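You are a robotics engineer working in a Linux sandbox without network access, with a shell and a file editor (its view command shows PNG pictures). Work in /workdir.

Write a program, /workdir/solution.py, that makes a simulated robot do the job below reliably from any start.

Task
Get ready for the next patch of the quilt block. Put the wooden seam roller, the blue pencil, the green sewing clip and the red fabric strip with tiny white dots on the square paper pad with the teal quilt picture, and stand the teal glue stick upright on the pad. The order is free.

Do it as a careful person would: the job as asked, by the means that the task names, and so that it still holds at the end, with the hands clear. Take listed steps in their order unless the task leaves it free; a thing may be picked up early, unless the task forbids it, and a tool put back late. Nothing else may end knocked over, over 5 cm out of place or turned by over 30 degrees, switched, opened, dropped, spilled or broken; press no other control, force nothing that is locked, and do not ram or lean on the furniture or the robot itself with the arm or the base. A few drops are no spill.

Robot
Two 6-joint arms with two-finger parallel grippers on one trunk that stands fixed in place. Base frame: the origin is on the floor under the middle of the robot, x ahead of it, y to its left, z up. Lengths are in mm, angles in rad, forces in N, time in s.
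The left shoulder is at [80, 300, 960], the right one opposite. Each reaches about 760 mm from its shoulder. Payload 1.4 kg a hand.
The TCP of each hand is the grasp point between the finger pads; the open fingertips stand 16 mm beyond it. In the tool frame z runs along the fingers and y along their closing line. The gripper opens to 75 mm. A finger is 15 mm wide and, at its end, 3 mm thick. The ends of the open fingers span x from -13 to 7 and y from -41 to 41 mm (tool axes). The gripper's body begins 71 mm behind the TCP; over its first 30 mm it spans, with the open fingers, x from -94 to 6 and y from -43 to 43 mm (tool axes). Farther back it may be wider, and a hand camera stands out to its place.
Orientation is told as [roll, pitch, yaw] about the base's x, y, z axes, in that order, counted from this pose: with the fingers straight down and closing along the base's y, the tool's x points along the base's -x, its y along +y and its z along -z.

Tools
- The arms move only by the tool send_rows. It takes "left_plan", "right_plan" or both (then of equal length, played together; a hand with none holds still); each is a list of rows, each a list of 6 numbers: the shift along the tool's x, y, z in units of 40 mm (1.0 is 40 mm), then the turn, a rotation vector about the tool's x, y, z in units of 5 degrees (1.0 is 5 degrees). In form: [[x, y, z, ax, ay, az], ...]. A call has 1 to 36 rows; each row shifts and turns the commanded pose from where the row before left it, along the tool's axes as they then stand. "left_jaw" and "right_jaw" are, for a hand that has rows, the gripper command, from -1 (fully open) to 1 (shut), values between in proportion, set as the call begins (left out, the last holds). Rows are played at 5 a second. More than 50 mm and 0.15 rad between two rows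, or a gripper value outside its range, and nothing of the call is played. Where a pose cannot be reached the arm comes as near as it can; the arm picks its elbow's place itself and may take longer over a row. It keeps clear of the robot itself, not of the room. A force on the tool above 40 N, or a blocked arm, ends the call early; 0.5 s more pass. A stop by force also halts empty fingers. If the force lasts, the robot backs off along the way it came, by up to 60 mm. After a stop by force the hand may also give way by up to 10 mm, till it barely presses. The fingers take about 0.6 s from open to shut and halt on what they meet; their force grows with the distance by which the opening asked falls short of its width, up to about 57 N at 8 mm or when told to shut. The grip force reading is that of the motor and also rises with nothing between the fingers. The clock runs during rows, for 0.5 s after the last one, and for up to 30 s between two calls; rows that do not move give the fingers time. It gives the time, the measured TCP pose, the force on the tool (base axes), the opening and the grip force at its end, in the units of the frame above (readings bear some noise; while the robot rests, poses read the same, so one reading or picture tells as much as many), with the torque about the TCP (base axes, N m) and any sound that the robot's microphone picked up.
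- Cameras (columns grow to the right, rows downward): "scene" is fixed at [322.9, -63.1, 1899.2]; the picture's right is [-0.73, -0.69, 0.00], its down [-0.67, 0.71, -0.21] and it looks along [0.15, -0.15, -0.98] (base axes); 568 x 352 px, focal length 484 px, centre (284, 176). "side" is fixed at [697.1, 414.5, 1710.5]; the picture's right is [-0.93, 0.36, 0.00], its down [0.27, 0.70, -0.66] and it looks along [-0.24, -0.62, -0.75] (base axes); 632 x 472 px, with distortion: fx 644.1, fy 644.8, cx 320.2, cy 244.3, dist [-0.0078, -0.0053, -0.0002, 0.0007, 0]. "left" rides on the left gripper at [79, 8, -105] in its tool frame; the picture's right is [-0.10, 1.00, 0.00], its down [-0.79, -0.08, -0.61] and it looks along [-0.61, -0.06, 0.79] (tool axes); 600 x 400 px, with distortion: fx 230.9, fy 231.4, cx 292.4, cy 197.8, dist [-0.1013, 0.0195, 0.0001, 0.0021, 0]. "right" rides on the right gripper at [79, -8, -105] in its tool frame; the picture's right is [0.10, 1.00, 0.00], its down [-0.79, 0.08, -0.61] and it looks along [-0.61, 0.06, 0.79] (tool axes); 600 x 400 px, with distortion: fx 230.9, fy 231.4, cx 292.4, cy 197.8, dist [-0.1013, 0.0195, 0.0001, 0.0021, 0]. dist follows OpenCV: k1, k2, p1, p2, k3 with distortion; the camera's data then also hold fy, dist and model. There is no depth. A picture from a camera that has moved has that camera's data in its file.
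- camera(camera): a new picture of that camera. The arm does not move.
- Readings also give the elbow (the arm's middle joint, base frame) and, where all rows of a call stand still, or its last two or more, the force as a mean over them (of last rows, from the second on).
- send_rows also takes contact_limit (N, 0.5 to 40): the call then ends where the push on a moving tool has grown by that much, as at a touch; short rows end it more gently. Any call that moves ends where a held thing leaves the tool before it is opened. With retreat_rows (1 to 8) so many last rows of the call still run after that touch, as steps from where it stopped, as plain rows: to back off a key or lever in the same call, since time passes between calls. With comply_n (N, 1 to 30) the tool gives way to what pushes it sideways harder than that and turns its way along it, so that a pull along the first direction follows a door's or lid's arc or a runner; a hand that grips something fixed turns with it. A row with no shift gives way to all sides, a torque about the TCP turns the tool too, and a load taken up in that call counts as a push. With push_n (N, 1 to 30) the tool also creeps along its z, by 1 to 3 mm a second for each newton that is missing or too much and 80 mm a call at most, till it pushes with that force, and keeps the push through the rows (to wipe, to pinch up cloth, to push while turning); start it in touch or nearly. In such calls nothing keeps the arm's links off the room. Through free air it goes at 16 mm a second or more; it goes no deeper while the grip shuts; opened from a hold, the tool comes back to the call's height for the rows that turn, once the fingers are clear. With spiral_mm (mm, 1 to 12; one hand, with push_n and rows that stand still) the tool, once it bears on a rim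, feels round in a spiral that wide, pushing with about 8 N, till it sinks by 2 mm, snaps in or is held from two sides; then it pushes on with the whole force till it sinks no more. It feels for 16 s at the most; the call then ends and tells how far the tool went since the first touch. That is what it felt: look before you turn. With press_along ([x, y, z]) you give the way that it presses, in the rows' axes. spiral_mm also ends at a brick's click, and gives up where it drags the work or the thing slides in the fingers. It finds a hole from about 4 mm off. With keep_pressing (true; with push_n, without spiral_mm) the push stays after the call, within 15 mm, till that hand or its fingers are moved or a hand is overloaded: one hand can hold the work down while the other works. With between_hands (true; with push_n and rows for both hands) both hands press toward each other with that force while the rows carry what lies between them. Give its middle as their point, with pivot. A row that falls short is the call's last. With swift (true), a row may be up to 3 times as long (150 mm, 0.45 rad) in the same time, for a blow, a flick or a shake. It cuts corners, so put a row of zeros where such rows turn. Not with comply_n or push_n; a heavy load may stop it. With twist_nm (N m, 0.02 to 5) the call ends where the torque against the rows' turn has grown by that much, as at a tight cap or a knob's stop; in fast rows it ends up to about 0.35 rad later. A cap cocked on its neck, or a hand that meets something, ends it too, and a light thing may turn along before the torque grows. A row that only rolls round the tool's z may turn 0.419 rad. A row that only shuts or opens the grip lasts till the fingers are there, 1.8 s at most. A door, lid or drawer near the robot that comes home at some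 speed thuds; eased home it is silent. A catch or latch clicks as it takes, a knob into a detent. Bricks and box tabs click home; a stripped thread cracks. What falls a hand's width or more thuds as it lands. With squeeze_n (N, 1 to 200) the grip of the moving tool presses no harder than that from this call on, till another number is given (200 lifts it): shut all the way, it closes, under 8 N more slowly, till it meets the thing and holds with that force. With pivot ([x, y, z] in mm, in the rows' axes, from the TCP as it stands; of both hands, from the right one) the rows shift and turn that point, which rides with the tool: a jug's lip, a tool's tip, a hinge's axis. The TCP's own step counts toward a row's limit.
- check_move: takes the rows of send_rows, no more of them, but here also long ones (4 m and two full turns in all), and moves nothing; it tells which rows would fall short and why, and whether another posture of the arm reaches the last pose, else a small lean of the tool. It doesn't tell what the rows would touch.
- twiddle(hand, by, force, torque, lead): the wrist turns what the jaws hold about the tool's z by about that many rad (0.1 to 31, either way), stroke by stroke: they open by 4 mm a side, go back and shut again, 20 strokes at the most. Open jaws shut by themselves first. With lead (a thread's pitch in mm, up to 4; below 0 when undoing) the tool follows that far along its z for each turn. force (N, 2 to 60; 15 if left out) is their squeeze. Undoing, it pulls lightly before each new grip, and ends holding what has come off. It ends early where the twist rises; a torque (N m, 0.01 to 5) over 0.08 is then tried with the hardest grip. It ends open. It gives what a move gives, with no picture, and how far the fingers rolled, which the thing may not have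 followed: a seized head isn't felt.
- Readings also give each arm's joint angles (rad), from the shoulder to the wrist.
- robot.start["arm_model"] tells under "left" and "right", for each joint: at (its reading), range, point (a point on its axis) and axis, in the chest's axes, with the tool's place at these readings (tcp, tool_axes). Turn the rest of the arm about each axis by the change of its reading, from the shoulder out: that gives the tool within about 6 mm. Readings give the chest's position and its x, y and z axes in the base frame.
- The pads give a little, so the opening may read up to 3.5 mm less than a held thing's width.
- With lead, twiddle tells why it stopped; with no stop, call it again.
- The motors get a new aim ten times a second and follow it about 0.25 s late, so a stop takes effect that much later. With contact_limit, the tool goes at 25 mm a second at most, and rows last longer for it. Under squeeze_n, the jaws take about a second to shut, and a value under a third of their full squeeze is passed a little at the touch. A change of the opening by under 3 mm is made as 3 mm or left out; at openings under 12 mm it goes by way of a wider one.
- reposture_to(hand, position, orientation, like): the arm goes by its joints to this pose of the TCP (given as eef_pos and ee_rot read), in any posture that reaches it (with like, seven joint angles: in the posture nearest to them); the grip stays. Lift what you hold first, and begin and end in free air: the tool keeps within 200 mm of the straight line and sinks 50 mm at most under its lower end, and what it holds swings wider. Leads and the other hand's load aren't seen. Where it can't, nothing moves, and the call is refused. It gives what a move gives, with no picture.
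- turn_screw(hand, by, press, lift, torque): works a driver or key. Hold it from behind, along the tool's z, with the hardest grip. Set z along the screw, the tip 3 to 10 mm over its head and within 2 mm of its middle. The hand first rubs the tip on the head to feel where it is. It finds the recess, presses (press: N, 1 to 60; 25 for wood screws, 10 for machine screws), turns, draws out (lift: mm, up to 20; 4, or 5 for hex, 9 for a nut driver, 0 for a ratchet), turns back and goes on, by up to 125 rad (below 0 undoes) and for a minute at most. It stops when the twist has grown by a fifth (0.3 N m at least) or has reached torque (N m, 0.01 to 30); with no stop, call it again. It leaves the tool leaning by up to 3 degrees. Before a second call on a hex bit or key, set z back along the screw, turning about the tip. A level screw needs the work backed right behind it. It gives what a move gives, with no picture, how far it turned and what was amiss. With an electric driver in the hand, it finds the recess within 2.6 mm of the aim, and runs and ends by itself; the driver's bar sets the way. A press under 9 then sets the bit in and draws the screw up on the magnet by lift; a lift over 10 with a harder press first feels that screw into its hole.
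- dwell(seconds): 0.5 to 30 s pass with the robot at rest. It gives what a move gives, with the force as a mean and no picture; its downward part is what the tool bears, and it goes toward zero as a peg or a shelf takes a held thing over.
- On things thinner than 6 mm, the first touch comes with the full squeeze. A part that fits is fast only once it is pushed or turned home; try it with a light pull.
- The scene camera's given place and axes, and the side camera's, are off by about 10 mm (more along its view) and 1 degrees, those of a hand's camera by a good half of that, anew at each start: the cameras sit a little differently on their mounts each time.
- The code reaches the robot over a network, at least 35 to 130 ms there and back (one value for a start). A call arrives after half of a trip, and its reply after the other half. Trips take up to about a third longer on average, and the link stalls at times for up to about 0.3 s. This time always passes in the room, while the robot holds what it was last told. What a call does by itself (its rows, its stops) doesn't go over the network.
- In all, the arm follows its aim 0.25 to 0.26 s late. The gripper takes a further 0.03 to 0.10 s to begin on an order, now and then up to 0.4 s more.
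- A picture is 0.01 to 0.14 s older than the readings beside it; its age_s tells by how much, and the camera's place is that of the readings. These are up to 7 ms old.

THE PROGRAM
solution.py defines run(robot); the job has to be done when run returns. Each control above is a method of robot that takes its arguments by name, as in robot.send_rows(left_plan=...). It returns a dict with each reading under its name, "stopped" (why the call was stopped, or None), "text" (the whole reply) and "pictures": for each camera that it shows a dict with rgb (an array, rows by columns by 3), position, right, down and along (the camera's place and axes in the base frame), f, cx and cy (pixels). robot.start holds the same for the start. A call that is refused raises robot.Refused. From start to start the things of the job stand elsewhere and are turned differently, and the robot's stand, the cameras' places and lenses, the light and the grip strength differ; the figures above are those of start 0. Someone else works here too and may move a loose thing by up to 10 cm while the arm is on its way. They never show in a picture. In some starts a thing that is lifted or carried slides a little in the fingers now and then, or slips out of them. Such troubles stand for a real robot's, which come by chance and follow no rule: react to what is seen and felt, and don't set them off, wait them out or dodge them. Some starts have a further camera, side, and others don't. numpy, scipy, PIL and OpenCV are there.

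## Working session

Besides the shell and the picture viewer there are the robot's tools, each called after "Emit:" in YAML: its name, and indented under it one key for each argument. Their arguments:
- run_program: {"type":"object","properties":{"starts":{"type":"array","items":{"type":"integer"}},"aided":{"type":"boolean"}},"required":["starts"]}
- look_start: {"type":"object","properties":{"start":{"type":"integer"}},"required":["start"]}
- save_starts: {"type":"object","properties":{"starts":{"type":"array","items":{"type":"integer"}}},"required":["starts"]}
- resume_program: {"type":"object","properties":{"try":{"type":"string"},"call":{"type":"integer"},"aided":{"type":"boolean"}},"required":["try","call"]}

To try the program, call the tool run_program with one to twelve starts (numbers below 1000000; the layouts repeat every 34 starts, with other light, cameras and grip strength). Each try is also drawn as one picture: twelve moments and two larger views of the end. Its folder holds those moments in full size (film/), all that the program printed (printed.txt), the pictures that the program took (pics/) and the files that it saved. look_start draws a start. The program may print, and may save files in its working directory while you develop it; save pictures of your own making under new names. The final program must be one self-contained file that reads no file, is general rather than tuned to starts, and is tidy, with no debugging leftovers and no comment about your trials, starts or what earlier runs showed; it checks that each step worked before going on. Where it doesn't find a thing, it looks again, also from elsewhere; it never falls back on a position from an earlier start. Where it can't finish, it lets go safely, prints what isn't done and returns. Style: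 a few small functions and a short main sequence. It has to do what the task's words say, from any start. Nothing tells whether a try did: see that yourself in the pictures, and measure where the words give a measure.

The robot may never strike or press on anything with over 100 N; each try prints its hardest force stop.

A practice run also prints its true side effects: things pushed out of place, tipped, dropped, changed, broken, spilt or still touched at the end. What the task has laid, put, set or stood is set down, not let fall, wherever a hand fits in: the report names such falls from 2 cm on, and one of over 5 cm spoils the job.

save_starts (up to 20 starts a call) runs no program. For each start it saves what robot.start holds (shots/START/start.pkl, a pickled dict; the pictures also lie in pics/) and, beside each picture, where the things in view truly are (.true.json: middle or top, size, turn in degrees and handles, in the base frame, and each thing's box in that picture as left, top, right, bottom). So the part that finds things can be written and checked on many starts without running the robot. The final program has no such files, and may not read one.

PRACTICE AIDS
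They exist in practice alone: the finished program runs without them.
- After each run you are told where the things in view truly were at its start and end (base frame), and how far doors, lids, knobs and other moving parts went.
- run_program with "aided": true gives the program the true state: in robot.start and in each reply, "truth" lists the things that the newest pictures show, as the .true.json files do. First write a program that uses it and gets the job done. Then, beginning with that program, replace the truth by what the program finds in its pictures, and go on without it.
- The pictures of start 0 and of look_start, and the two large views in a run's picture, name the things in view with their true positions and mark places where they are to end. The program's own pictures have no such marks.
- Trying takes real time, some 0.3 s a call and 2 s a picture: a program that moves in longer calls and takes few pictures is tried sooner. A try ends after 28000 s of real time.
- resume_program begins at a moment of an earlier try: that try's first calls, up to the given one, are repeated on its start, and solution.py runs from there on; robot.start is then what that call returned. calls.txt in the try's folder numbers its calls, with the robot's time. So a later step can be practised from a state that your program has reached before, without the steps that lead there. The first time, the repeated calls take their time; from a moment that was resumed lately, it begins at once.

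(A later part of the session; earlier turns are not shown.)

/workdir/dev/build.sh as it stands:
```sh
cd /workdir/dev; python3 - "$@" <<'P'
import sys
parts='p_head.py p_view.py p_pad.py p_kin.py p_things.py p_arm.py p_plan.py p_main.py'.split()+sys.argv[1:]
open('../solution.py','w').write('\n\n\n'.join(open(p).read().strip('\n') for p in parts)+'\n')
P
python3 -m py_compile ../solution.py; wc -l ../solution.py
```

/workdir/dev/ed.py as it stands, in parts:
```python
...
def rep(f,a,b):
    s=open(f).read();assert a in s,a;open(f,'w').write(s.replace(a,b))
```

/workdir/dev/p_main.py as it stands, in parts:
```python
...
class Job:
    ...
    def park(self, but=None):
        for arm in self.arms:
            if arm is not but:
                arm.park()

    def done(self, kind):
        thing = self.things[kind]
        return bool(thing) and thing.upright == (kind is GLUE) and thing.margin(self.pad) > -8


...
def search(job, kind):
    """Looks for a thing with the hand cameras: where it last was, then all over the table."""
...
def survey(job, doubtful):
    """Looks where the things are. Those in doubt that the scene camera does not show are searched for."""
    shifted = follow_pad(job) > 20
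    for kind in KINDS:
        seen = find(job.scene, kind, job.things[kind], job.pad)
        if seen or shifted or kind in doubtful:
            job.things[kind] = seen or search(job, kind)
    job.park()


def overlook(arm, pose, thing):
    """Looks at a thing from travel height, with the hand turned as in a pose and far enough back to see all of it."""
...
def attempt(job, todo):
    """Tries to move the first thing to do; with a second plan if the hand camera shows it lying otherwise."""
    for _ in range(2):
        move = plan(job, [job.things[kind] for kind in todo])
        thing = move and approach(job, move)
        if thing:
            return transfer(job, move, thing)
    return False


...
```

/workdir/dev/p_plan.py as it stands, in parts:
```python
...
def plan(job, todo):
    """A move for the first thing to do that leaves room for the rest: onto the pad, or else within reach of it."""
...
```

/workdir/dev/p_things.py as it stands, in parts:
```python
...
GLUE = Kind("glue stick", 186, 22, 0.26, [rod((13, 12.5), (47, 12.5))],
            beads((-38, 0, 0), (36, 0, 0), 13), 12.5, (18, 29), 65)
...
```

```bash
cd /workdir/dev; cat p_arm.py p_plan.py
```

```text
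# ---------------------------------------------------------------- moving an arm

TRAVEL = 1045.0                                 # height of the TCP that clears the glue stick
PARKED = np.array([1.0, 0.1, 1.45, 1.25, 0, 0])
WIDE = 75.0


def glide(base, start, end, step):
    """Poses from start to end that swing about the shoulder and ease in and out, at most step apart."""
    ends = []
    for place, axes in start, end:
        offset = place[:2] - base[:2]
        bearing = np.arctan2(offset[1], offset[0])
        angles = Rotation.from_matrix(turn(2, -bearing) @ axes @ FINGERS_DOWN).as_euler("ZYX")
        ends.append(np.r_[bearing, np.linalg.norm(offset), place[2], angles])
    change = ends[1] - ends[0]
    length = max(np.linalg.norm(change[:3] * [max(ends[0][1], ends[1][1]), 1, 1]),
                 300 * np.linalg.norm([change[0] + change[3], change[4], change[5]]))
    share = (1 - np.cos(np.linspace(0, np.pi, int(length / step * np.pi / 2) + 2)[1:])) / 2
    bearing, out, z, heading, pitch, lean = (ends[0] + share[:, None] * change).T
    return at_height(base[:2] + unit(bearing) * out[:, None], z), tool_axes(bearing + heading, -pitch, lean)


def raised(pose, height):
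    return pose[0] + height * UP, pose[1]


class Arm:
    """One arm. Its poses are in the table frame: the readings, put right by the errors measured."""

    def __init__(self, robot, side):
        self.robot, self.side = robot, side
        points = robot.start["arm_model"][side]["point"]
        self.read_base = np.array(robot.start["chest position"]) + [*points[0][:2], points[1][2]]
        self.errors = np.zeros(15)              # of the joints, the shoulder's place and the camera's mount
        self.read(robot.start)
        self.aim = self.reading
        camera = View.of(robot.start["pictures"][side])
        place, axes = forward(self.read_base, self.reading)
        self.camera = replace(camera, place=(camera.place - place) @ axes, axes=axes.T @ camera.axes)

    def read(self, reply):
        axes = Rotation.from_euler("xyz", reply[self.side + "_ee_rot"]).as_matrix() @ FINGERS_DOWN
        self.reading = inverse(self.read_base, np.array(reply[self.side + "_eef_pos"], float), axes)
        self.opening = reply[self.side + "_grip_width"]

    @property
    def base(self):
        return self.read_base + self.errors[6:9]

    @property
    def pose(self):
        return self.pose_at(self.reading)

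    def pose_at(self, joints):
        return forward(self.base, joints + self.errors[:6])

    def joints_for(self, pose):
        return inverse(self.base, *pose) - self.errors[:6]

    def view(self, rgb, joints, errors):
        place, axes = forward(self.read_base + errors[6:9], joints + errors[:6])
        camera = self.camera.nudged(errors[9:])
        return replace(camera, rgb=rgb, place=place + axes @ camera.place, axes=axes @ camera.axes)

    def look(self):
        return self.view(photo(self.robot, self.side).rgb, self.reading, self.errors)

    def rows_for(self, path):
        """The rows for a path of joint angles, with long steps halved."""
        joints = np.array([self.aim, *path])
        while True:
            places, axes = forward(self.read_base, joints)
            shifts = np.einsum("ni,nij->nj", np.diff(places, axis=0), axes[:-1])
            turns = rotvec(np.swapaxes(axes[:-1], 1, 2) @ axes[1:])
            long = np.flatnonzero((np.linalg.norm(shifts, axis=1) > 48) | (np.linalg.norm(turns, axis=1) > 0.14))
            if not len(long):
                return np.c_[shifts / 40, np.degrees(turns) / 5]
            joints = np.insert(joints, long + 1, (joints[long] + joints[long + 1]) / 2, 0)

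    def play(self, path, opening=None):
        """Follows a path of joint angles; False if the robot stopped on the way."""
        rows = self.rows_for(path)
        jaw = {} if opening is None else {self.side + "_jaw": 1 - 2 * opening / WIDE}
        for part in np.array_split(rows, (len(rows) + 35) // 36):
            try:
                reply = self.robot.send_rows(**{self.side + "_plan": part.tolist()}, **jaw)
                self.read(reply)
            except self.robot.Refused:
                reply = None
            if not reply or reply["stopped"] or "out of reach" in reply["text"]:
                self.aim = self.reading
                return False
        self.aim = path[-1]
        return True

    def nearest_joints(self, places, axes):
        """Joint angles for poses. Where the arm would run out of reach, the fingers point farther outward."""
        offsets = places - self.base
        bearing = turn(2, np.arctan2(offsets[:, 1], offsets[:, 0]))[:, None]
        swings = bearing @ turn(1, -rad(np.arange(50))) @ np.swapaxes(bearing, -1, -2)
        joints = self.joints_for((places[:, None], swings @ axes[:, None]))
        beyond = np.maximum(JOINT_LOW[2] - joints[..., 2], joints[..., 3] - JOINT_HIGH[3]).clip(0)
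        joints = joints[np.arange(len(joints)), beyond.argmin(1)]
        excess = joints[:, 2] - np.clip(joints[:, 2], JOINT_LOW[2], JOINT_HIGH[2])
        return np.clip(joints + excess[:, None] * [0, 0.5, -1, 0.5, 0, 0], JOINT_LOW, JOINT_HIGH)

    def move(self, pose, step=30, opening=None):
        """Goes to a pose, or as near to it as the joints allow."""
        path = self.nearest_joints(*glide(self.base, self.pose_at(self.aim), pose, step))
        return self.play([*path, path[-1]], opening)

    def hop(self, pose, opening=None):
        """Goes to a pose; by way of travel height unless it is close by."""
        if np.linalg.norm((pose[0] - self.pose[0])[:2]) > 20:
            self.rise()
            if not self.move((np.r_[pose[0][:2], TRAVEL], pose[1]), opening=opening):
                return False
        return pose[0][2] > TRAVEL - 5 or self.move(pose, step=20, opening=opening)

    def shift(self, offset, twist=(0, 0, 0), step=10):
        place, axes = self.pose_at(self.aim)
        return self.move((place + offset, spin(twist) @ axes), step=step)

    def settle(self, pose):
        """Takes out what the soft joints leave between the tool and a pose."""
        for _ in range(3):
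            miss, twist = pose[0] - self.pose[0], rotvec(pose[1] @ self.pose[1].T)
            off = max(np.linalg.norm(miss) / 1.5, np.linalg.norm(twist) / rad(1))
            if not 1 < off < 25 or self.lag() > 10 or not self.shift(miss, twist):
                break

    def lag(self):
        """How far the tool stays above where it is told to be."""
        return self.pose[0][2] - self.pose_at(self.aim)[0][2]

    def touch_down(self, pose, press):
        """Lowers the tool to a pose, and on till it lags by press more than in free air: a light touch."""
        self.move(raised(pose, 22), step=10)
        free = self.lag()
        self.settle(raised(pose, 8))
        most = min(max(free, self.lag()), 6) + press
        depth = self.pose[0][2] - pose[0][2] + press
        for _ in range(4):
            if depth < 1.5 or self.lag() > most or not self.shift(-depth * UP, step=5):
                break
            depth = most - self.lag()

    def grip(self, opening):
        self.play([self.aim] * 6, opening)

    def rise(self):
        place, axes = self.pose_at(self.aim)
        if place[2] < TRAVEL - 20:
            self.move((np.r_[place[:2], TRAVEL - 10], axes), step=20)

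    def park(self):
        """Swings the open hand aside, out of the scene camera's way."""
        parked = PARKED * [np.sign(self.base[1]), 1, 1, 1, 1, 1]
        for _ in range(3):
            if abs(self.reading - parked).max() < 0.08:
                break
            self.rise()
            self.move(self.pose_at(parked), step=40, opening=WIDE)
            if abs(self.reading - parked).max() >= 0.08:
                self.aim = self.reading


def photo(robot, camera):
    return View.of(robot.camera(camera=camera)["pictures"][camera])


def lookouts(arm, target, count):
    """Unlike poses, high over the table, from which the hand camera sees a spot short of the fingers."""
    bearing = np.arctan2(*(target - arm.base[:2])[::-1])
    heading, tilt, lean, short, aside = (values.ravel() for values in np.meshgrid(
        bearing + rad(np.arange(-75, 76, 25)), rad([0, 10, 20, 30]), rad([-12, 0, 12]),
        np.arange(-40, 330, 30.0), [-60.0, 0, 60]))
    axes = tool_axes(heading, tilt, lean)
    place = at_height(target - unit(bearing) * short[:, None] + unit(bearing + np.pi / 2) * aside[:, None], TRAVEL)
    joints = arm.joints_for((place, axes))
    pixel = arm.camera.pixels(np.einsum("ni,nij->nj", [*target, TABLE] - place, axes))
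    joints = joints[(joint_room(joints) > 0) & (place[:, 0] < 560) & (abs(pixel - [295, 115]) < [150, 45]).all(1)]
    chosen = []
    while len(chosen) < min(count, len(joints)):
        apart = np.linalg.norm((joints[:, None] - (chosen or [joints.mean(0)])) * [1, 1, 1, 1, 1.5, 0.7], axis=2).min(1)
        chosen.append(joints[apart.argmax() if chosen else apart.argmin()])
    return [arm.pose_at(joints) for joints in chosen]


# ---------------------------------------------------------------- measuring an arm's errors

ERROR_SIZES = np.r_[rad([1.5, 2.5, 2.5, 3, 2, 2]), 25, 25, 4, 8, 8, 8, rad([0.7] * 3)]
STRAY_SIZES = np.repeat([1.0, rad(0.2)], 3)


def find_fingertips(pictures, camera):
    """Pixels of the two open fingertips: what stays dark in all pictures is the hand."""
    bright = cv2.GaussianBlur(np.max([rgb.max(-1) for rgb in pictures], 0), (0, 0), 0.6)
    tips = []
    for u, v in camera.pixels(FINGERTIPS).astype(int):
        patch = cv2.resize(bright[v - 50:v + 60, u - 50:u + 50], None, fx=4, fy=4, interpolation=cv2.INTER_CUBIC)
        dark = patch <= 0.4 * np.percentile(patch, 70) + 0.6 * np.percentile(patch, 3)
        _, labels, stats, _ = cv2.connectedComponentsWithStats(dark.astype(np.uint8))
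        rows, columns = np.nonzero(labels == 1 + stats[1:, 4].argmax())
        tip = np.array([columns[rows < rows.min() + 4].mean(), rows.min()])
        tips.append((tip + 0.5) / 4 - 0.5 + [u - 50, v - 50])
    return np.array(tips)


def sight_pad(view, pad):
    """The view with its camera moved to about where the pad's print says that it is, or None."""
    tries = [view.nudged(np.array([0, 0, 0, a, b, 0])) for a, b in product(rad([-5, 0, 5]), repeat=2)]
    matches = [match_cover(v, pad.middle - 90, pad.middle + 90, pad.yaw + rad([-4, 0, 4])) for v in tries]
    best = 0.8, None
    for i in np.argsort([-score for score, _ in matches])[:2]:
        seen = matches[i][1]
        back = turn(2, pad.yaw - seen.yaw)
        guess = replace(view, place=back @ (view.place - [*seen.middle, 0]) + [*pad.middle, 0],
                        axes=back @ tries[i].axes)
        best = max(best, align_cover(guess, pad), key=itemgetter(0))
    return best[1]


def fit_errors(arm, pad, sightings, tips):
    """Sets the arm's errors so that they explain where the camera sees the print and the fingertips.

    Each posture may stray a little from them. Gives the share of the print's edges that then fit.
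    """
    def views(x):
        return [arm.view(seen.rgb, joints, x[:15] * ERROR_SIZES).nudged(stray * STRAY_SIZES)
                for (joints, seen), stray in zip(sightings, x[15:].reshape(-1, 6))]

    def misfit(x, pad_misfits, scale):
        off_tips = arm.camera.nudged((x[:15] * ERROR_SIZES)[9:]).pixels(FINGERTIPS) - tips
        return np.r_[x, np.arcsinh(off_tips.ravel() / 0.8) * 2,
                     np.arcsinh(np.concatenate([f(view) for f, view in zip(pad_misfits, views(x))]) / scale) * 0.7]

    marks = at_height(pad.outward(EDGE_POINTS[::12]), PAD_TOP)
    misfits = [lambda view, seen=seen: (view.pixels(marks) - seen.pixels(marks)).ravel() for _, seen in sightings]
    x = least_squares(misfit, np.zeros(15 + 6 * len(sightings)), args=(misfits, 2), max_nfev=15).x
    for reach in 4, 3, 2:
        misfits = [edge_misfit(view, pad, reach) for view in views(x)]
        x = least_squares(misfit, x, args=(misfits, reach / 4), max_nfev=8).x
    arm.errors = x[:15] * ERROR_SIZES
    return np.median([(abs(f(view)) < 0.7).sum() for f, view in zip(misfits, views(x))]) / len(EDGE_POINTS)


def calibrate(arm, pad):
    """Looks at the bare pad from several postures to learn the arm's errors; False if they do not fit."""
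    sightings = []
    for pose in lookouts(arm, pad.middle, 10):
        if len(sightings) < 6 and arm.move(pose, step=40, opening=WIDE):
            seen = sight_pad(arm.look(), pad)
            sightings += [(arm.reading, seen)] if seen else []
    if len(sightings) < 3:
        return False
    return fit_errors(arm, pad, sightings, find_fingertips([seen.rgb for _, seen in sightings], arm.camera)) > 0.45


# ---------------------------------------------------------------- planning a move

LOWEST_TIP, PAD_MIDDLE = np.array([7.0, 0.0, 16.0]), np.array([0.0, 0.0, 4.0])
BULK = np.array([[79, 0, -105, 20], [-77, -24, -88, 24], [-77, 24, -88, 24], [-15, 0, -100, 35]], float)
OUT_OF_REACH = 1000.0


def hand_balls(opening):
    """The fingers, the camera and the gripper's body, in the tool's axes."""
    finger = np.array([[2, 1, 11, 5], [-2, 4, -6, 8], [-4, 9, -28, 12], [-5, 12, -55, 15]]) + [0, opening / 2, 0, 0]
    return np.r_[finger, finger * [1, -1, 1, 1], BULK]


@dataclass
class Hold:
    """A thing's origin and axes in the tool's axes; with arrays it stands for many ways to hold it."""
    origin: np.ndarray
    axes: np.ndarray

    def tool_pose(self, thing):
        axes = thing.axes @ np.swapaxes(self.axes, -1, -2)
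        return thing.place - (axes @ self.origin[..., None])[..., 0], axes

    def __getitem__(self, index):
        return Hold(self.origin[index], self.axes[index])


@dataclass
class Move:
    arm: Arm
    thing: Thing
    skew: float         # the fingers come down turned by this much, and bring the thing into line
    hold: Hold
    goal: Thing


def holds(thing):
    """Ways to hold a thing across its length, and what each costs."""
    toppled = thing.kind is GLUE and not thing.upright
    tilts = np.arange(-35 if toppled else 0, 61 if thing.upright else 51, 5)
    side, tilt, lean = (values.ravel() for values in np.meshgrid(
        [0] if thing.upright else [0, 180], tilts, [0] if thing.kind is GLUE else [-9, 0, 9]))
    tool = tool_axes(rad(side), rad(tilt), rad(lean))
    origin = np.broadcast_to(PAD_MIDDLE if thing.upright else LOWEST_TIP + thing.kind.rest * tool[:, 2] * [1, 0, 1],
                             (len(tool), 3))
    return Hold(origin, np.swapaxes(tool, 1, 2) @ replace(thing, yaw=0.0).axes), ((tilt - 12) / 25) ** 2 + abs(lean) / 6


def crowding(room, wanted):
    """A cost that grows as some room falls short of what is wanted."""
    return 20 * np.maximum(1 - room / wanted, 0) ** 2


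def reach_costs(arm, hold, things, obstacles):
    """The cost of each hold (rows) at each pose of a thing (columns), by the room of the joints and the hand."""
    place, axes = hold[:, None].tool_pose(things)
    room = np.minimum(*(joint_room(arm.joints_for(raised((place, axes), height))) for height in (0, 40)))
    costs, within = np.full(room.shape, OUT_OF_REACH), room > 0.02
    balls = carried(hand_balls(things.kind.opening), place[within], axes[within])
    over_table = (balls[:, -len(BULK):, 2] - BULK[:, 3]).min(1) - PAD_TOP
    costs[within] = (0.1 * crowding(room[within], 0.25) + crowding(gap(balls, obstacles), 8)
                     + crowding(over_table, 14) + OUT_OF_REACH * (over_table < 4))
    return costs


def grip_cost(job, move, thing):
    """The cost of a move's hold on its thing in another pose."""
    poses = replace(thing, xy=thing.xy[None], yaw=np.array([thing.yaw]))
    return reach_costs(move.arm, move.hold[None], poses, job.obstacles(thing)).item()


def spots_on_pad(kind, pad, random):
    """A sample of the poses in which a thing is wholly on the pad, and what each costs."""
    u, v, angle = (values.ravel() for values in np.meshgrid(*[np.arange(-81, 82, 4.5)] * 2, np.arange(0, 360, 15)))
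    spots = Thing(kind, pad.outward(np.c_[u, v]), pad.yaw + rad(angle), kind is GLUE, PAD_TOP)
    spots = spots[random.permutation(np.flatnonzero(spots.margin(pad) > 5))[:500]]
    return spots, 0.4 * crowding(spots.margin(pad), 18) + crowding(pad.margin(spots.xy), 36)


def spots_on_table(thing, scene, pad, random):
    """A sample of poses beside the pad where the scene camera sees bare table."""
    spots = Thing(thing.kind, random.uniform((320, -400), (540, 400), (2500, 2)), random.uniform(-np.pi, np.pi, 2500),
                  thing.upright)
    around = spots.balls()[:, :, None, :2] + 30 * unit(np.arange(6) * np.pi / 3)
    shade = scene.colours(at_height(around.reshape(len(around), -1, 2), TABLE)).min(-1)
    bare = (shade > 0.75 * np.median(shade)).all(1) & (pad.margin(around) < 0).all((1, 2))
    return spots[np.flatnonzero(bare)[:500]]


def pick_costs(arm, hold, thing, skews, obstacles):
    """The cost of each hold (rows) with each skew (columns); more where the arm has no reach to spare."""
    away = (thing.xy - arm.base[:2]) / np.linalg.norm(thing.xy - arm.base[:2])
    here, farther = (reach_costs(arm, hold, replace(thing, xy=np.tile(thing.xy + spare * away, (len(skews), 1)),
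                                                    yaw=thing.yaw + rad(skews)), obstacles) for spare in (0, 15))
    return here + 4 * (farther >= OUT_OF_REACH) + (0 if thing.upright else (skews / 9) ** 2)


def moves_to(thing, goals, arms, obstacles):
    """The cost of bringing a thing straight to each goal, and a function that gives that move."""
    hold, hold_costs = holds(thing)
    skews = np.arange(-180, 180, 10) if thing.upright else np.arange(-24, 25, 8)
    picks = np.array([pick_costs(arm, hold, thing, skews, obstacles) for arm in arms])
    arm_hold_costs = picks.min(2) + hold_costs
    usable = [np.flatnonzero(costs < min(OUT_OF_REACH, costs.min() + 8)) for costs in arm_hold_costs]
    ways = [(a, h) for a in range(len(arms)) for h in usable[a]]
    costs = np.vstack([arm_hold_costs[a, usable[a], None] + reach_costs(arm, hold[usable[a]], goals, obstacles)
                       for a, arm in enumerate(arms)] + [np.full(len(goals.xy), 2 * OUT_OF_REACH)])

    def move(index):
        a, h = ways[costs[:, index].argmin()]
        return Move(arms[a], thing, rad(skews[picks[a, h].argmin()]), hold[h], goals[index])

    return costs.min(0) + crowding(gap(goals.balls(), obstacles), 12), move


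def onward_costs(thing, spots, goals, arms, obstacles):
    """The cost of taking a thing on from each spot to the best goal."""
    hold, hold_costs = holds(thing)
    there, onward = (np.vstack([reach_costs(arm, hold, poses, obstacles) for arm in arms]) for poses in (spots, goals))
    there += np.tile(hold_costs, len(arms))[:, None]
    return (there + onward.min(1)[:, None]).min(0)


def share_out(options, random):
    """Picks one spot for each thing, all cheap and clear of each other; options are (spots, costs)."""
    balls, best = [spots.balls() for spots, _ in options], (np.inf, None)
    for _ in range(12):
        chosen, totals = {}, {}
        for i in [*random.permutation(len(options))] * 3:
            others = np.vstack([np.zeros((0, 4))] + [balls[j][k] for j, k in chosen.items() if j != i])
            costs = options[i][1] + 0.5 * crowding(gap(balls[i] * [1, 1, 0, 1], others), 20)
            chosen[i] = (costs + (i not in chosen) * random.uniform(0, 3, len(costs))).argmin()
            totals[i] = costs[chosen[i]]
        best = min(best, (sum(totals.values()), chosen), key=itemgetter(0))
    return best[1]


def plan(job, todo):
    """A move for the first thing to do that leaves room for the rest: onto the pad, or else within reach of it."""
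    options, movers = [], []
    for i, thing in enumerate(todo):
        goals, costs = spots_on_pad(thing.kind, job.pad, job.random)
        direct, move = moves_to(thing, goals, job.ready, job.obstacles(*todo[:i + 1]))
        options.append((goals, costs + direct * (direct.min() < OUT_OF_REACH)))
        movers.append((direct, move))
    (direct, move), (goals, _) = movers[0], options[0]
    index = share_out(options, job.random)[0]
    if direct[index] < OUT_OF_REACH:
        return move(index)
    thing, obstacles = todo[0], job.obstacles(todo[0])
    spots = spots_on_table(thing, job.scene, job.pad, job.random)
    costs, move = moves_to(thing, spots, job.ready, obstacles)
    costs += onward_costs(thing, spots, goals, job.ready, obstacles)
    return move(costs.argmin()) if len(costs) and costs.min() < OUT_OF_REACH else None
```

```bash
cd /workdir/dev; cat p_pad.py p_kin.py; cat dbg.py f1.py f2.py lib.py ed.py t37.py
```

```text
# ---------------------------------------------------------------- the pad

LOGS = (10.6, 28.1, 45.9, 63.1)     # half widths of the quilt block's nested squares
BLOCK_Y, BANNER_Y = -8.2, 57.9      # the block's middle and the banner's lower edge on the cover


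@dataclass
class Pad:
    middle: np.ndarray
    yaw: float

    def outward(self, xy):
        """Cover coordinates to table coordinates."""
        return self.middle + xy @ turn(2, self.yaw)[:2, :2].T

    def inward(self, xy):
        return (xy - self.middle) @ turn(2, self.yaw)[:2, :2]

    def margin(self, xy):
        """How far points lie inside the pad's outline."""
        return (PAD_HALF - abs(self.inward(xy))).min(-1)

    def nudged(self, change):
        return Pad(self.middle + change[:2], self.yaw + change[2])

    def apart(self, other):
        """How far the print lies from that of the pad in another pose."""
        return np.linalg.norm(self.outward(EDGE_POINTS) - other.outward(EDGE_POINTS), axis=1).max()


def cover_tealness(xy):
    """How teal the cover's print is at points of the cover."""
    x, y = xy[..., 0], xy[..., 1] - BLOCK_Y
    ring = np.maximum(abs(x), abs(y))
    teal = (ring < LOGS[3]) & (np.searchsorted(LOGS, np.maximum(x, y)) == np.searchsorted(LOGS, ring))
    banner = (xy[..., 1] > BANNER_Y) & (abs(xy) < PAD_HALF).all(-1)
    return np.where(ring < LOGS[0], -1.5, teal + 0.85 * banner).astype(np.float32)


def cover_edges():
    """Points on the borders of the teal print, and their normals toward the lighter side."""
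    (a, b, c, d), (w, h), low = LOGS, PAD_HALF - [0, BLOCK_Y], BANNER_Y - BLOCK_Y
    outlines = ([(-w, low), (w, low), (w, h), (-w, h), (-w, low)],
                [(-d, c), (-c, c), (-c, b), (-b, b), (-b, a), (a, a), (a, -b), (b, -b), (b, -c), (c, -c),
                 (c, -d), (d, -d), (d, d), (-d, d), (-d, c)])
    points, normals = [], []
    for outline in map(np.array, outlines):
        for start, end in zip(outline, outline[1:]):
            length = np.linalg.norm(end - start)
            along = (end - start) / length
            for s in np.linspace(3, length - 3, int(length / 5)):
                points.append(start + s * along + [0, BLOCK_Y])
                normals.append([along[1], -along[0]])
    return np.array(points), np.array(normals)


EDGE_POINTS, EDGE_NORMALS = cover_edges()


def tealness(view, xy):
    """How teal a picture is at points of the pad's plane, and where it is light enough to tell."""
    rgb = view.colours(at_height(xy, PAD_TOP))
    teal, lit = (rgb[..., 2] - rgb[..., 0]) / (rgb.sum(-1) + 90), rgb.max(-1) > 55
    return np.clip(teal - np.median(teal[lit] if lit.any() else 0), -0.15, 0.1) * lit, lit


def match_cover(view, low, high, yaws, step=4.0):
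    """The best match of the cover's print within a rectangle of the table: (score, pad)."""
    spots = grid(np.array(low) - 112, np.array(high) + 112, step)
    teal, lit = tealness(view, spots)
    teal = np.where(lit & (teal > -0.06), teal.clip(0, 0.06), 0.025)    # what covers the print tells nothing
    teal += 0.004 * (np.indices(teal.shape).sum(0) % 2)                 # keeps blank areas from matching
    window, best = grid((-112, -112), (112, 112), step), (-1.0, None)
    for yaw in yaws:
        model = cover_tealness(Pad(np.zeros(2), yaw).inward(window)).clip(0)
        scores = cv2.matchTemplate(teal.astype(np.float32), model, cv2.TM_CCOEFF_NORMED)
        _, score, _, (column, row) = cv2.minMaxLoc(scores)
        if score > best[0]:
            best = score, Pad(spots[row, column] + 112, yaw)
    return best


def align_cover(view, pad):
    """Moves the camera till the teal of its picture lies on that of the print, blurred at first: (match, view)."""
    spots = grid((-99, -102), (100, 103), 3.0)
    slack, x = np.repeat([60, rad(10)], 3), np.zeros(6)

    def standard(image, weight, blur):
        image = cv2.GaussianBlur(image * weight, (0, 0), blur) / (cv2.GaussianBlur(weight, (0, 0), blur) + 0.01)
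        image = (image - np.average(image, weights=weight + 1e-6)) * weight
        return image.ravel() / (np.linalg.norm(image) + 1e-9)

    for blur in np.repeat([4, 2, 1], 5):
        shown = [tealness(view.nudged(y * slack), pad.outward(spots)) for y in (x, *(x + 0.01 * np.eye(6)))]
        weight = np.all([lit for _, lit in shown], 0).astype(np.float32)
        now, *moved = (standard(teal, weight, blur) for teal, _ in shown)
        model, slope = standard(cover_tealness(spots), weight, blur), (moved - now) / 0.01
        x += np.linalg.solve(slope @ slope.T + 0.002 * np.eye(6), slope @ (model - now) - 0.002 * x)
    return now @ model, view.nudged(x * slack)


def edge_misfit(view, pad, reach):
    """Finds the print's edges within reach (px) of where they should be; gives their misfit for any view and pad."""
    def pixels(v, p, points):
        return v.pixels(at_height(p.outward(points), PAD_TOP))

    middle = pixels(view, pad, EDGE_POINTS)
    along = pixels(view, pad, EDGE_POINTS + EDGE_NORMALS[:, ::-1] * [1, -1]) - middle
    across = along[:, ::-1] * [1, -1] / (np.linalg.norm(along, axis=1)[:, None] + 1e-9)
    across *= np.sign((across * (pixels(view, pad, EDGE_POINTS + EDGE_NORMALS) - middle)).sum(1))[:, None]
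    lines = middle[:, None] + across[:, None] * np.arange(-reach - 1, reach + 1.01, 0.125)[:, None]
    rgb = cv2.remap(cv2.GaussianBlur(view.rgb, (0, 0), 0.7), lines.astype(np.float32), None, cv2.INTER_CUBIC)
    warmth = rgb @ np.float32([1, 0, -0.5])
    rise = cv2.GaussianBlur(warmth[:, 16:] - warmth[:, :-16], (9, 1), 0)
    peak = rise.argmax(1)
    good = (rise.max(1) > 6) & (peak > 0) & (peak < rise.shape[1] - 1) & (rgb.max(-1).min(1) > 45)
    found = lines[good, peak[good] + 8]
    return lambda v, p=pad: ((pixels(v, p, EDGE_POINTS[good]) - found) * across[good]).sum(1)


def fit_cover(view, pad, camera_slack, pad_slack):
    """Moves camera and pad, each within its slack, till the print fits: (view, pad, share of edges that fit)."""
    slack = np.r_[np.repeat(camera_slack, 3), np.repeat(pad_slack, (2, 1))]
    x = np.zeros(9)

    def moved(y):
        return view.nudged((y * slack)[:6]), pad.nudged((y * slack)[6:])

    for reach in (3, 2, 1.5):
        misfit = edge_misfit(*moved(x), reach)
        x = least_squares(lambda y: np.r_[np.arcsinh(misfit(*moved(y)) * 4 / reach), 0.7 * y], x, max_nfev=20).x
    return *moved(x), (abs(misfit(*moved(x))) < 0.7).sum() / len(EDGE_POINTS)


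# ---------------------------------------------------------------- arm kinematics

SHOULDER_OUT, UPPER_ARM, FOREARM, WRIST, ELBOW_ZERO = 20.0, 264.0, 252.2, 74.0, 0.240
WRIST_TO_TCP = np.array([44.0, 0.0, 166.3])
JOINT_LOW = np.array([-2.0, -0.45, 0.50, -1.45, -1.2, -1.95])
JOINT_HIGH = np.array([2.0, 1.9, 2.70, 1.48, 1.2, 1.95])
FINGERS_DOWN = np.diag([-1.0, 1.0, -1.0])
FINGERTIPS = np.array([[7.0, -39.3, 16.0], [7.0, 39.3, 16.0]])      # the corners that the hand camera sees


def tool_axes(heading, tilt=0.0, lean=0.0):
    """Fingers down, then swung sideways by lean and toward the heading by tilt; the camera trails."""
    return turn(2, heading) @ turn(1, np.negative(tilt)) @ turn(0, lean) @ FINGERS_DOWN


def forward(base, joints):
    swing, shoulder, elbow, wrist, side, roll = np.moveaxis(joints, -1, 0)
    forearm, pitch = shoulder + elbow - ELBOW_ZERO, np.pi - shoulder - elbow - wrist
    out = SHOULDER_OUT + UPPER_ARM * np.sin(shoulder) + FOREARM * np.sin(forearm) + WRIST * np.sin(pitch)
    up = UPPER_ARM * np.cos(shoulder) + FOREARM * np.cos(forearm) - WRIST * np.cos(pitch)
    axes = turn(2, swing) @ turn(1, -pitch) @ turn(0, side) @ turn(2, roll) @ FINGERS_DOWN
    return base + at_height(unit(swing) * out[..., None], up) + axes @ WRIST_TO_TCP, axes


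def inverse(base, place, axes):
    """Joint angles for poses; a pose beyond reach gives a straight elbow, which is out of range."""
    wrist = place - axes @ WRIST_TO_TCP - base
    swing = np.arctan2(wrist[..., 1], wrist[..., 0])
    local = turn(2, -swing) @ axes @ FINGERS_DOWN
    pitch = np.arctan2(-local[..., 0, 2], local[..., 2, 2])
    out = np.hypot(wrist[..., 0], wrist[..., 1]) - SHOULDER_OUT - WRIST * np.sin(pitch)
    up = wrist[..., 2] + WRIST * np.cos(pitch)
    bend = np.arccos(np.clip((out ** 2 + up ** 2 - UPPER_ARM ** 2 - FOREARM ** 2) / (2 * UPPER_ARM * FOREARM), -1, 1))
    shoulder = np.arctan2(out, up) - np.arctan2(FOREARM * np.sin(bend), UPPER_ARM + FOREARM * np.cos(bend))
    return np.stack([swing, shoulder, bend + ELBOW_ZERO, np.pi - pitch - shoulder - bend - ELBOW_ZERO,
                     -np.arcsin(np.clip(local[..., 1, 2], -1, 1)), np.arctan2(local[..., 1, 0], local[..., 1, 1])], -1)


def joint_room(joints):
    """Distance to the nearest joint limit; below 0 the pose is out of reach."""
    return np.minimum(joints - JOINT_LOW, JOINT_HIGH - joints).min(-1)




# ================= DEV ONLY
import pickle,time as _time
np.set_printoptions(precision=1,suppress=True,linewidth=220)
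LOG=[];ST=dict(truth={},t=0,job=None,tp=None,pad0=None,out=open('dbg.txt','w'))
def P(*a):print('%6.1f'%ST['t'],*a,file=ST['out'],flush=True)
class Spy:
    def __init__(s,r):s.r=r;s.start=r.start;s.Refused=r.Refused;s.note(r.start)
    def note(s,o):
        if o.get('time_s') is not None:ST['t']=o['time_s']
        if o.get('truth'):
            ST['truth']={t['name']:t for t in o['truth']}
            if ST['tp'] is None and 'foundation paper pad' in ST['truth']:
                t=ST['truth']['foundation paper pad'];ST['tp']=Pad(np.array(t['centre'][:2]),rad(t['yaw']))
        return o
    def camera(s,**k):return s.note(s.r.camera(**k))
    def send_rows(s,**k):
        o=s.note(s.r.send_rows(**k));ST['reply']=o
        ex=[l for l in o['text'].split('\n') if l and not l.startswith(('left_','right_','chest','time_s','left joints','right joints'))]
        if o['stopped'] or ex:P('   STOP',o['stopped'],ex)
        return o
def _true(kind):
    t=ST['truth'].get({'fabric strip':'dotted fabric strip'}.get(kind.name,kind.name))
    if not t or ST['tp'] is None or ST['pad0'] is None:return None
    y=rad(t.get('yaw',0))+ST['pad0'].yaw-ST['tp'].yaw;xy=ST['pad0'].outward(ST['tp'].inward(np.array(t['centre'][:2])))
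    if 'own_corners' in t:
        c=np.array(t['own_corners'])[:,:2];d=c[2]+c[3]-c[0]-c[1];y=np.arctan2(d[1],d[0])+ST['pad0'].yaw-ST['tp'].yaw
    return xy+(kind is ROLLER)*10*unit(y),y,t
def _keep(tag,view,**k):
    LOG.append(dict(tag=tag,view=dict(view.__dict__,rgb=cv2.imencode('.png',view.rgb.astype(np.uint8))[1]),truth=ST['truth'],t=ST['t'],**k));return len(LOG)-1
def _wrap(name):
    def deco(f):
        g=globals()[name];globals()[name]=lambda *a,**k:f(g,*a,**k)
    return deco
def _d(t):return t and dict(t.__dict__,kind=t.kind.name)
@_wrap('find')
def _(g,view,kind,last,pad,*a):
    r=g(view,kind,last,pad,*a);sc=view.place[2]>1400;tr=_true(kind)
    i=_keep('find',view,kind=kind.name,last=_d(last),pad=pad.__dict__,true=tr,got=_d(r),scene=sc) if not sc or kind is STRIP else -1
    s='  find#%d %s %s:'%(i,'scene' if sc else 'hand',kind.name.split()[-1]);bad=r is None
    if r:
        s+=' %s %4.0f%s c%.2f m%.0f'%(r.xy,np.degrees(wrap(r.yaw)),' up'*r.upright,contrast(evidence(view,kind,pad),r),r.margin(pad))
        if tr:
            e=(r.xy-tr[0])@turn(2,tr[1])[:2,:2];s+=' err %s %.0f'%(e,np.degrees(wrap(r.yaw-tr[1],2*np.pi if kind is ROLLER else np.pi))*(not r.upright));bad=np.linalg.norm(e)>9
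    else:s+=' NONE true %s'%(tr and (tr[0],np.degrees(tr[1]).round(),tr[2]['centre'][2],tr[2].get('tilt')),)
    if bad or not sc:P(s+' <<<<'*int(bad))
    return r
@_wrap('find_pad')
def _(g,job):
    r=g(job);ST['job']=job;ST['pad0']=job.pad;P('pad',job.pad.middle,np.degrees(job.pad.yaw),r);return r
@_wrap('follow_pad')
def _(g,job):
    p=job.pad;r=g(job)
    if np.linalg.norm(job.pad.middle-p.middle)>2:P('PAD MOVED',job.pad.middle-p.middle,np.degrees(job.pad.yaw-p.yaw))
    return r
@_wrap('pad_now')
def _(g,job):
    r=g(job)
    if r.apart(job.pad)>6:P('  PAD now',r.middle-job.pad.middle,'%.0f'%r.apart(job.pad))
    return r
@_wrap('sight_pad')
def _(g,view,pad):
    r=g(view,pad);ST.setdefault('sights',[]).append('s' if r else '-')
    if not r:_keep('nosight',view,pad=pad.__dict__)
    return r
@_wrap('fit_errors')
def _(g,arm,pad,sightings,tips):
    r=g(arm,pad,sightings,tips)
    P('cal',arm.side,''.join(ST.pop('sights')),'share %.2f'%r,'tips',abs(arm.camera.nudged(arm.errors[9:]).pixels(FINGERTIPS)-tips).max().round(1),np.degrees(arm.errors[:6]),arm.errors[6:12],np.degrees(arm.errors[12:]));return r
_pk=Arm.park
def _p(s):
    n=abs(s.reading-PARKED*[np.sign(s.base[1]),1,1,1,1,1]).max();_pk(s)
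    e=s.reading-PARKED*[np.sign(s.base[1]),1,1,1,1,1]
    if n>.08 and abs(e).max()>.05:P('  PARK off',np.degrees(e))
Arm.park=_p
@_wrap('plan')
def _(g,job,todo):
    m=g(job,todo)
    if not m:P('NO PLAN',todo[0]);return m
    a=Rotation.from_matrix(m.hold.tool_pose(m.thing)[1]@FINGERS_DOWN).as_euler('ZYX',degrees=True)
    P('PLAN',m.thing.kind.name,m.arm.side,'tilt %.0f lean %.0f skew %.0f'%(-a[1],a[2],np.degrees(m.skew)),m.thing.xy,'->',m.goal.xy,'%.0f m%.0f'%(np.degrees(wrap(m.goal.yaw)),m.goal.margin(job.pad)))
    return m
_td=Arm.touch_down
def _t(s,pose,press,*a):
    r=_td(s,pose,press,*a);P('  touch err',s.pose[0]-pose[0],'lag',s.pose[0]-s.pose_at(s.aim)[0],'level %.1f'%np.degrees(s.pose[1][2,1]),'w',s.opening);return r
Arm.touch_down=_t
def _peek(tag,kind):
    if PEEK:
        a=ST['arm'];v=a.look();tr=_true(kind);a=ST['arm']
        if tr:P('  %s TRUE'%tag,tr[0],'%.0f'%np.degrees(wrap(tr[1])),{k:tr[2][k] for k in('tilt','foot_top_z','top_z','lies_open') if k in tr[2]},'INHAND',(np.r_[tr[0],tr[2]['centre'][2]]-a.pose[0]-a.pose[1]@ST['hold'].origin)@turn(2,Rotation.from_matrix(a.pose[1]@FINGERS_DOWN).as_euler('ZYX')[0]))
        _keep(tag,v,kind=kind.name,true=_true(kind),pose=a.pose,opening=a.opening)
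@_wrap('pick')
def _(g,job,arm,thing,hold):
    ST['arm']=arm;h=g(job,arm,thing,hold);P('  pick w',arm.opening,ST['reply'][arm.side+'_finger_force'],h and h.origin-hold.origin);return h
@_wrap('carry')
def _(g,arm,hold,goal,*a):
    ST['hold']=hold;r=g(arm,hold,goal,*a);P('  carried',r,'w',arm.opening,'over',arm.pose[0]-hold.tool_pose(goal)[0]);_peek('carried',goal.kind);return r
_run=run
def run(robot):
    t0=_time.time()
    try:_run(Spy(robot))
    finally:
        pickle.dump(LOG,open('log.pkl','wb'));print('sim %.0f s, real %.0f s'%(ST['t'],_time.time()-t0))
PEEK=True

# fault injection: the glue stick is let go while tilted, on its first carry
_carry=carry
def carry(arm,hold,goal,obstacles):
    if goal.kind is GLUE and not ST.get('dropped'):
        ST['dropped']=True;start,end=arm.pose,hold.tool_pose(goal)
        rng=np.random.default_rng(int(abs(start[0][1])*10));s=rng.choice([.45,1.])
        arm.move(raised(start,38),8)
        p,R=glide(arm.base,raised(start,38),raised(end,32),5);i=int(s*(len(p)-1))
        arm.move((p[i],R[i]),18);arm.shift(np.zeros(3),R[i][:,1]*rad(-28));arm.grip(60);arm.grip(0) if 0 else None
        arm.move(raised(arm.pose,60),10);arm.grip(0);P('DROPPED at',s,p[i]);_peek('dropped',GLUE)
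        return False
    return _carry(arm,hold,goal,obstacles)
# fault injection: things are let go on the way; the pad's believed place is spoiled; the side camera is forced
_carry2=carry
def _rng():
    if 'rng' not in ST:ST['rng']=np.random.default_rng(int(abs(ST['job'].pad.middle[1])*1000))
    return ST['rng']
def carry(arm,hold,goal,obstacles):
    k=goal.kind
    if not ST.get(('seen',k.name)):
        ST['seen',k.name]=True
        if _rng().random()<.55:
            start,end=arm.pose,hold.tool_pose(goal);s=_rng().uniform(.3,1)
            arm.move(raised(start,35),8)
            p,R=glide(arm.base,raised(start,42),raised(end,35),5);i=int(s*(len(p)-1))
            arm.move((p[i],R[i]),18);arm.grip(min(75,arm.opening+15))
            if k is not GLUE:arm.grip(0)
            else:
                arm.move(raised(arm.pose,50),10);arm.grip(0)
            P('DROPPED',k.name,'at %.2f'%s,p[i],'w',arm.opening);ST['hold']=hold;_peek('dropped',k)
            if not holding(arm,k):return False
    return _carry2(arm,hold,goal,obstacles)
_deliver2=deliver
def deliver(job,arm,thing,hold,goal):
    if thing.kind is PENCIL and not ST.get('spoiled'):
        ST['spoiled']=True;job.pad=Pad(job.pad.middle+[40,-50],job.pad.yaw+.3);P('SPOILED pad')
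    return _deliver2(job,arm,thing,hold,goal)
_cal2=calibrate
def calibrate(arm,pad):
    if arm.side=='right' and not ST.get('spoiled2'):
        ST['spoiled2']=True;job=ST['job'];job.pad=pad=Pad(pad.middle+[-40,50],pad.yaw+.05);P('SPOILED pad in calibration')
    return _cal2(arm,pad)
from mont import *
import time
for f in ('p_head','p_view','p_pad','p_kin','p_things','p_arm','p_plan','p_main'): exec(open(f'/workdir/dev/{f}.py').read())
np.set_printoptions(precision=2,suppress=True,linewidth=200)
def V(d): 
    d=dict(d);d['rgb']=np.asarray(d['rgb'],np.float32);return View(**d)
KN={k.name:k for k in KINDS}
def logs(run):
    import glob
    L=pickle.load(open(glob.glob(f'/workdir/runs/{run}/log.pkl')[0],'rb'))
    for l in L:
        l['view']=V(dict(l['view'],rgb=cv2.imdecode(l['view']['rgb'],1)))
        for k in('last','got'):
            if l.get(k):l[k]=Thing(**dict(l[k],kind=KN[l[k]['kind']]))
        if l.get('pad'):l['pad']=Pad(**l['pad'])
    return L
def outline(view,thing,im=None,col=(255,0,255),z=1):
    im=cv2.resize(view.rgb.astype(np.uint8),None,fx=z,fy=z,interpolation=cv2.INTER_CUBIC) if im is None else im
    if thing:
        for p in thing.parts():cv2.polylines(im,[cv2.convexHull(np.round(((view.pixels(p)+.5)*z-.5)*16).astype(np.int32))],True,col,1,cv2.LINE_AA,4)
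    return im
def zoom(view,thing,r=50,z=3,others=(),at=None):
    im=outline(view,thing,z=z)
    for o in others:outline(view,o,im,(255,255,0),z)
    u=((view.pixels(thing.place if at is None else at))*z).astype(int);im=cv2.copyMakeBorder(im,*[r*z+1000]*4,0)
    return im[u[1]+1000:u[1]+1000+2*r*z,u[0]+1000:u[0]+1000+2*r*z]
def sub(f,a,b,new):
    s=open(f).read();i=s.index(a);j=s.index(b,i) if b else len(s);open(f,'w').write(s[:i]+new+s[j:])
def rep(f,a,b):
    s=open(f).read();assert a in s,a;open(f,'w').write(s.replace(a,b))
from lib import *
import glob
ims=[];ev=[]
for run in sorted(p.split('/')[-1] for p in glob.glob('/workdir/runs/01[056]_*')):
    L=logs(run)
    for i,l in enumerate(L):
        if l['tag']=='find' and l['kind']=='glue stick' and l['true'] and l['true'][2].get('tilt',0)<10 and l['true'][2]['centre'][2]==947 and l['last']:
            e=evidence(l['view'],GLUE,l['pad']);g=find(l['view'],GLUE,l['last'],l['pad']);tr=Thing(GLUE,l['true'][0],0.,True,PAD_TOP)
            d=g and np.linalg.norm(g.xy-tr.xy)
            print(run,i,'last err %.0f c %.2f | true c %.2f | got err %s c %s'%(np.linalg.norm(l['last'].xy-tr.xy),contrast(e,l['last']),contrast(e,tr),g and round(d),g and round(contrast(e,g),2)))
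            if not g or d>7:
                ims.append(zoom(l['view'],g,r=60,z=3,others=[tr],at=tr.place));v=replace(l['view'],rgb=np.dstack([e.rgb[...,0],e.rgb[...,0],e.rgb[...,1]])*255)
                ev.append(zoom(v,g,r=60,z=3,others=[tr],at=tr.place))
cv2.imwrite('z.png',np.vstack([np.hstack(ims),np.hstack(ev)])[...,::-1])
```

```bash
cd /workdir/dev; python3 - <<'P'
from ed import *
rep('p_main.py','''            job.things[kind] = seen or search(job, kind)
    job.park()
''','''            job.things[kind] = seen or search(job, kind)
    if GLUE in doubtful and job.done(GLUE):     # from far above, a toppled stick can pass for an upright one
        job.things[GLUE] = search(job, GLUE)
    job.park()
''')
rep('p_main.py','''        move = plan(job, [job.things[kind] for kind in todo])
''','''        move = not job.done(todo[0]) and plan(job, [job.things[kind] for kind in todo])
''')
P
sh build.sh dbg.py f2.py
```

```text
1293 ../solution.py
```

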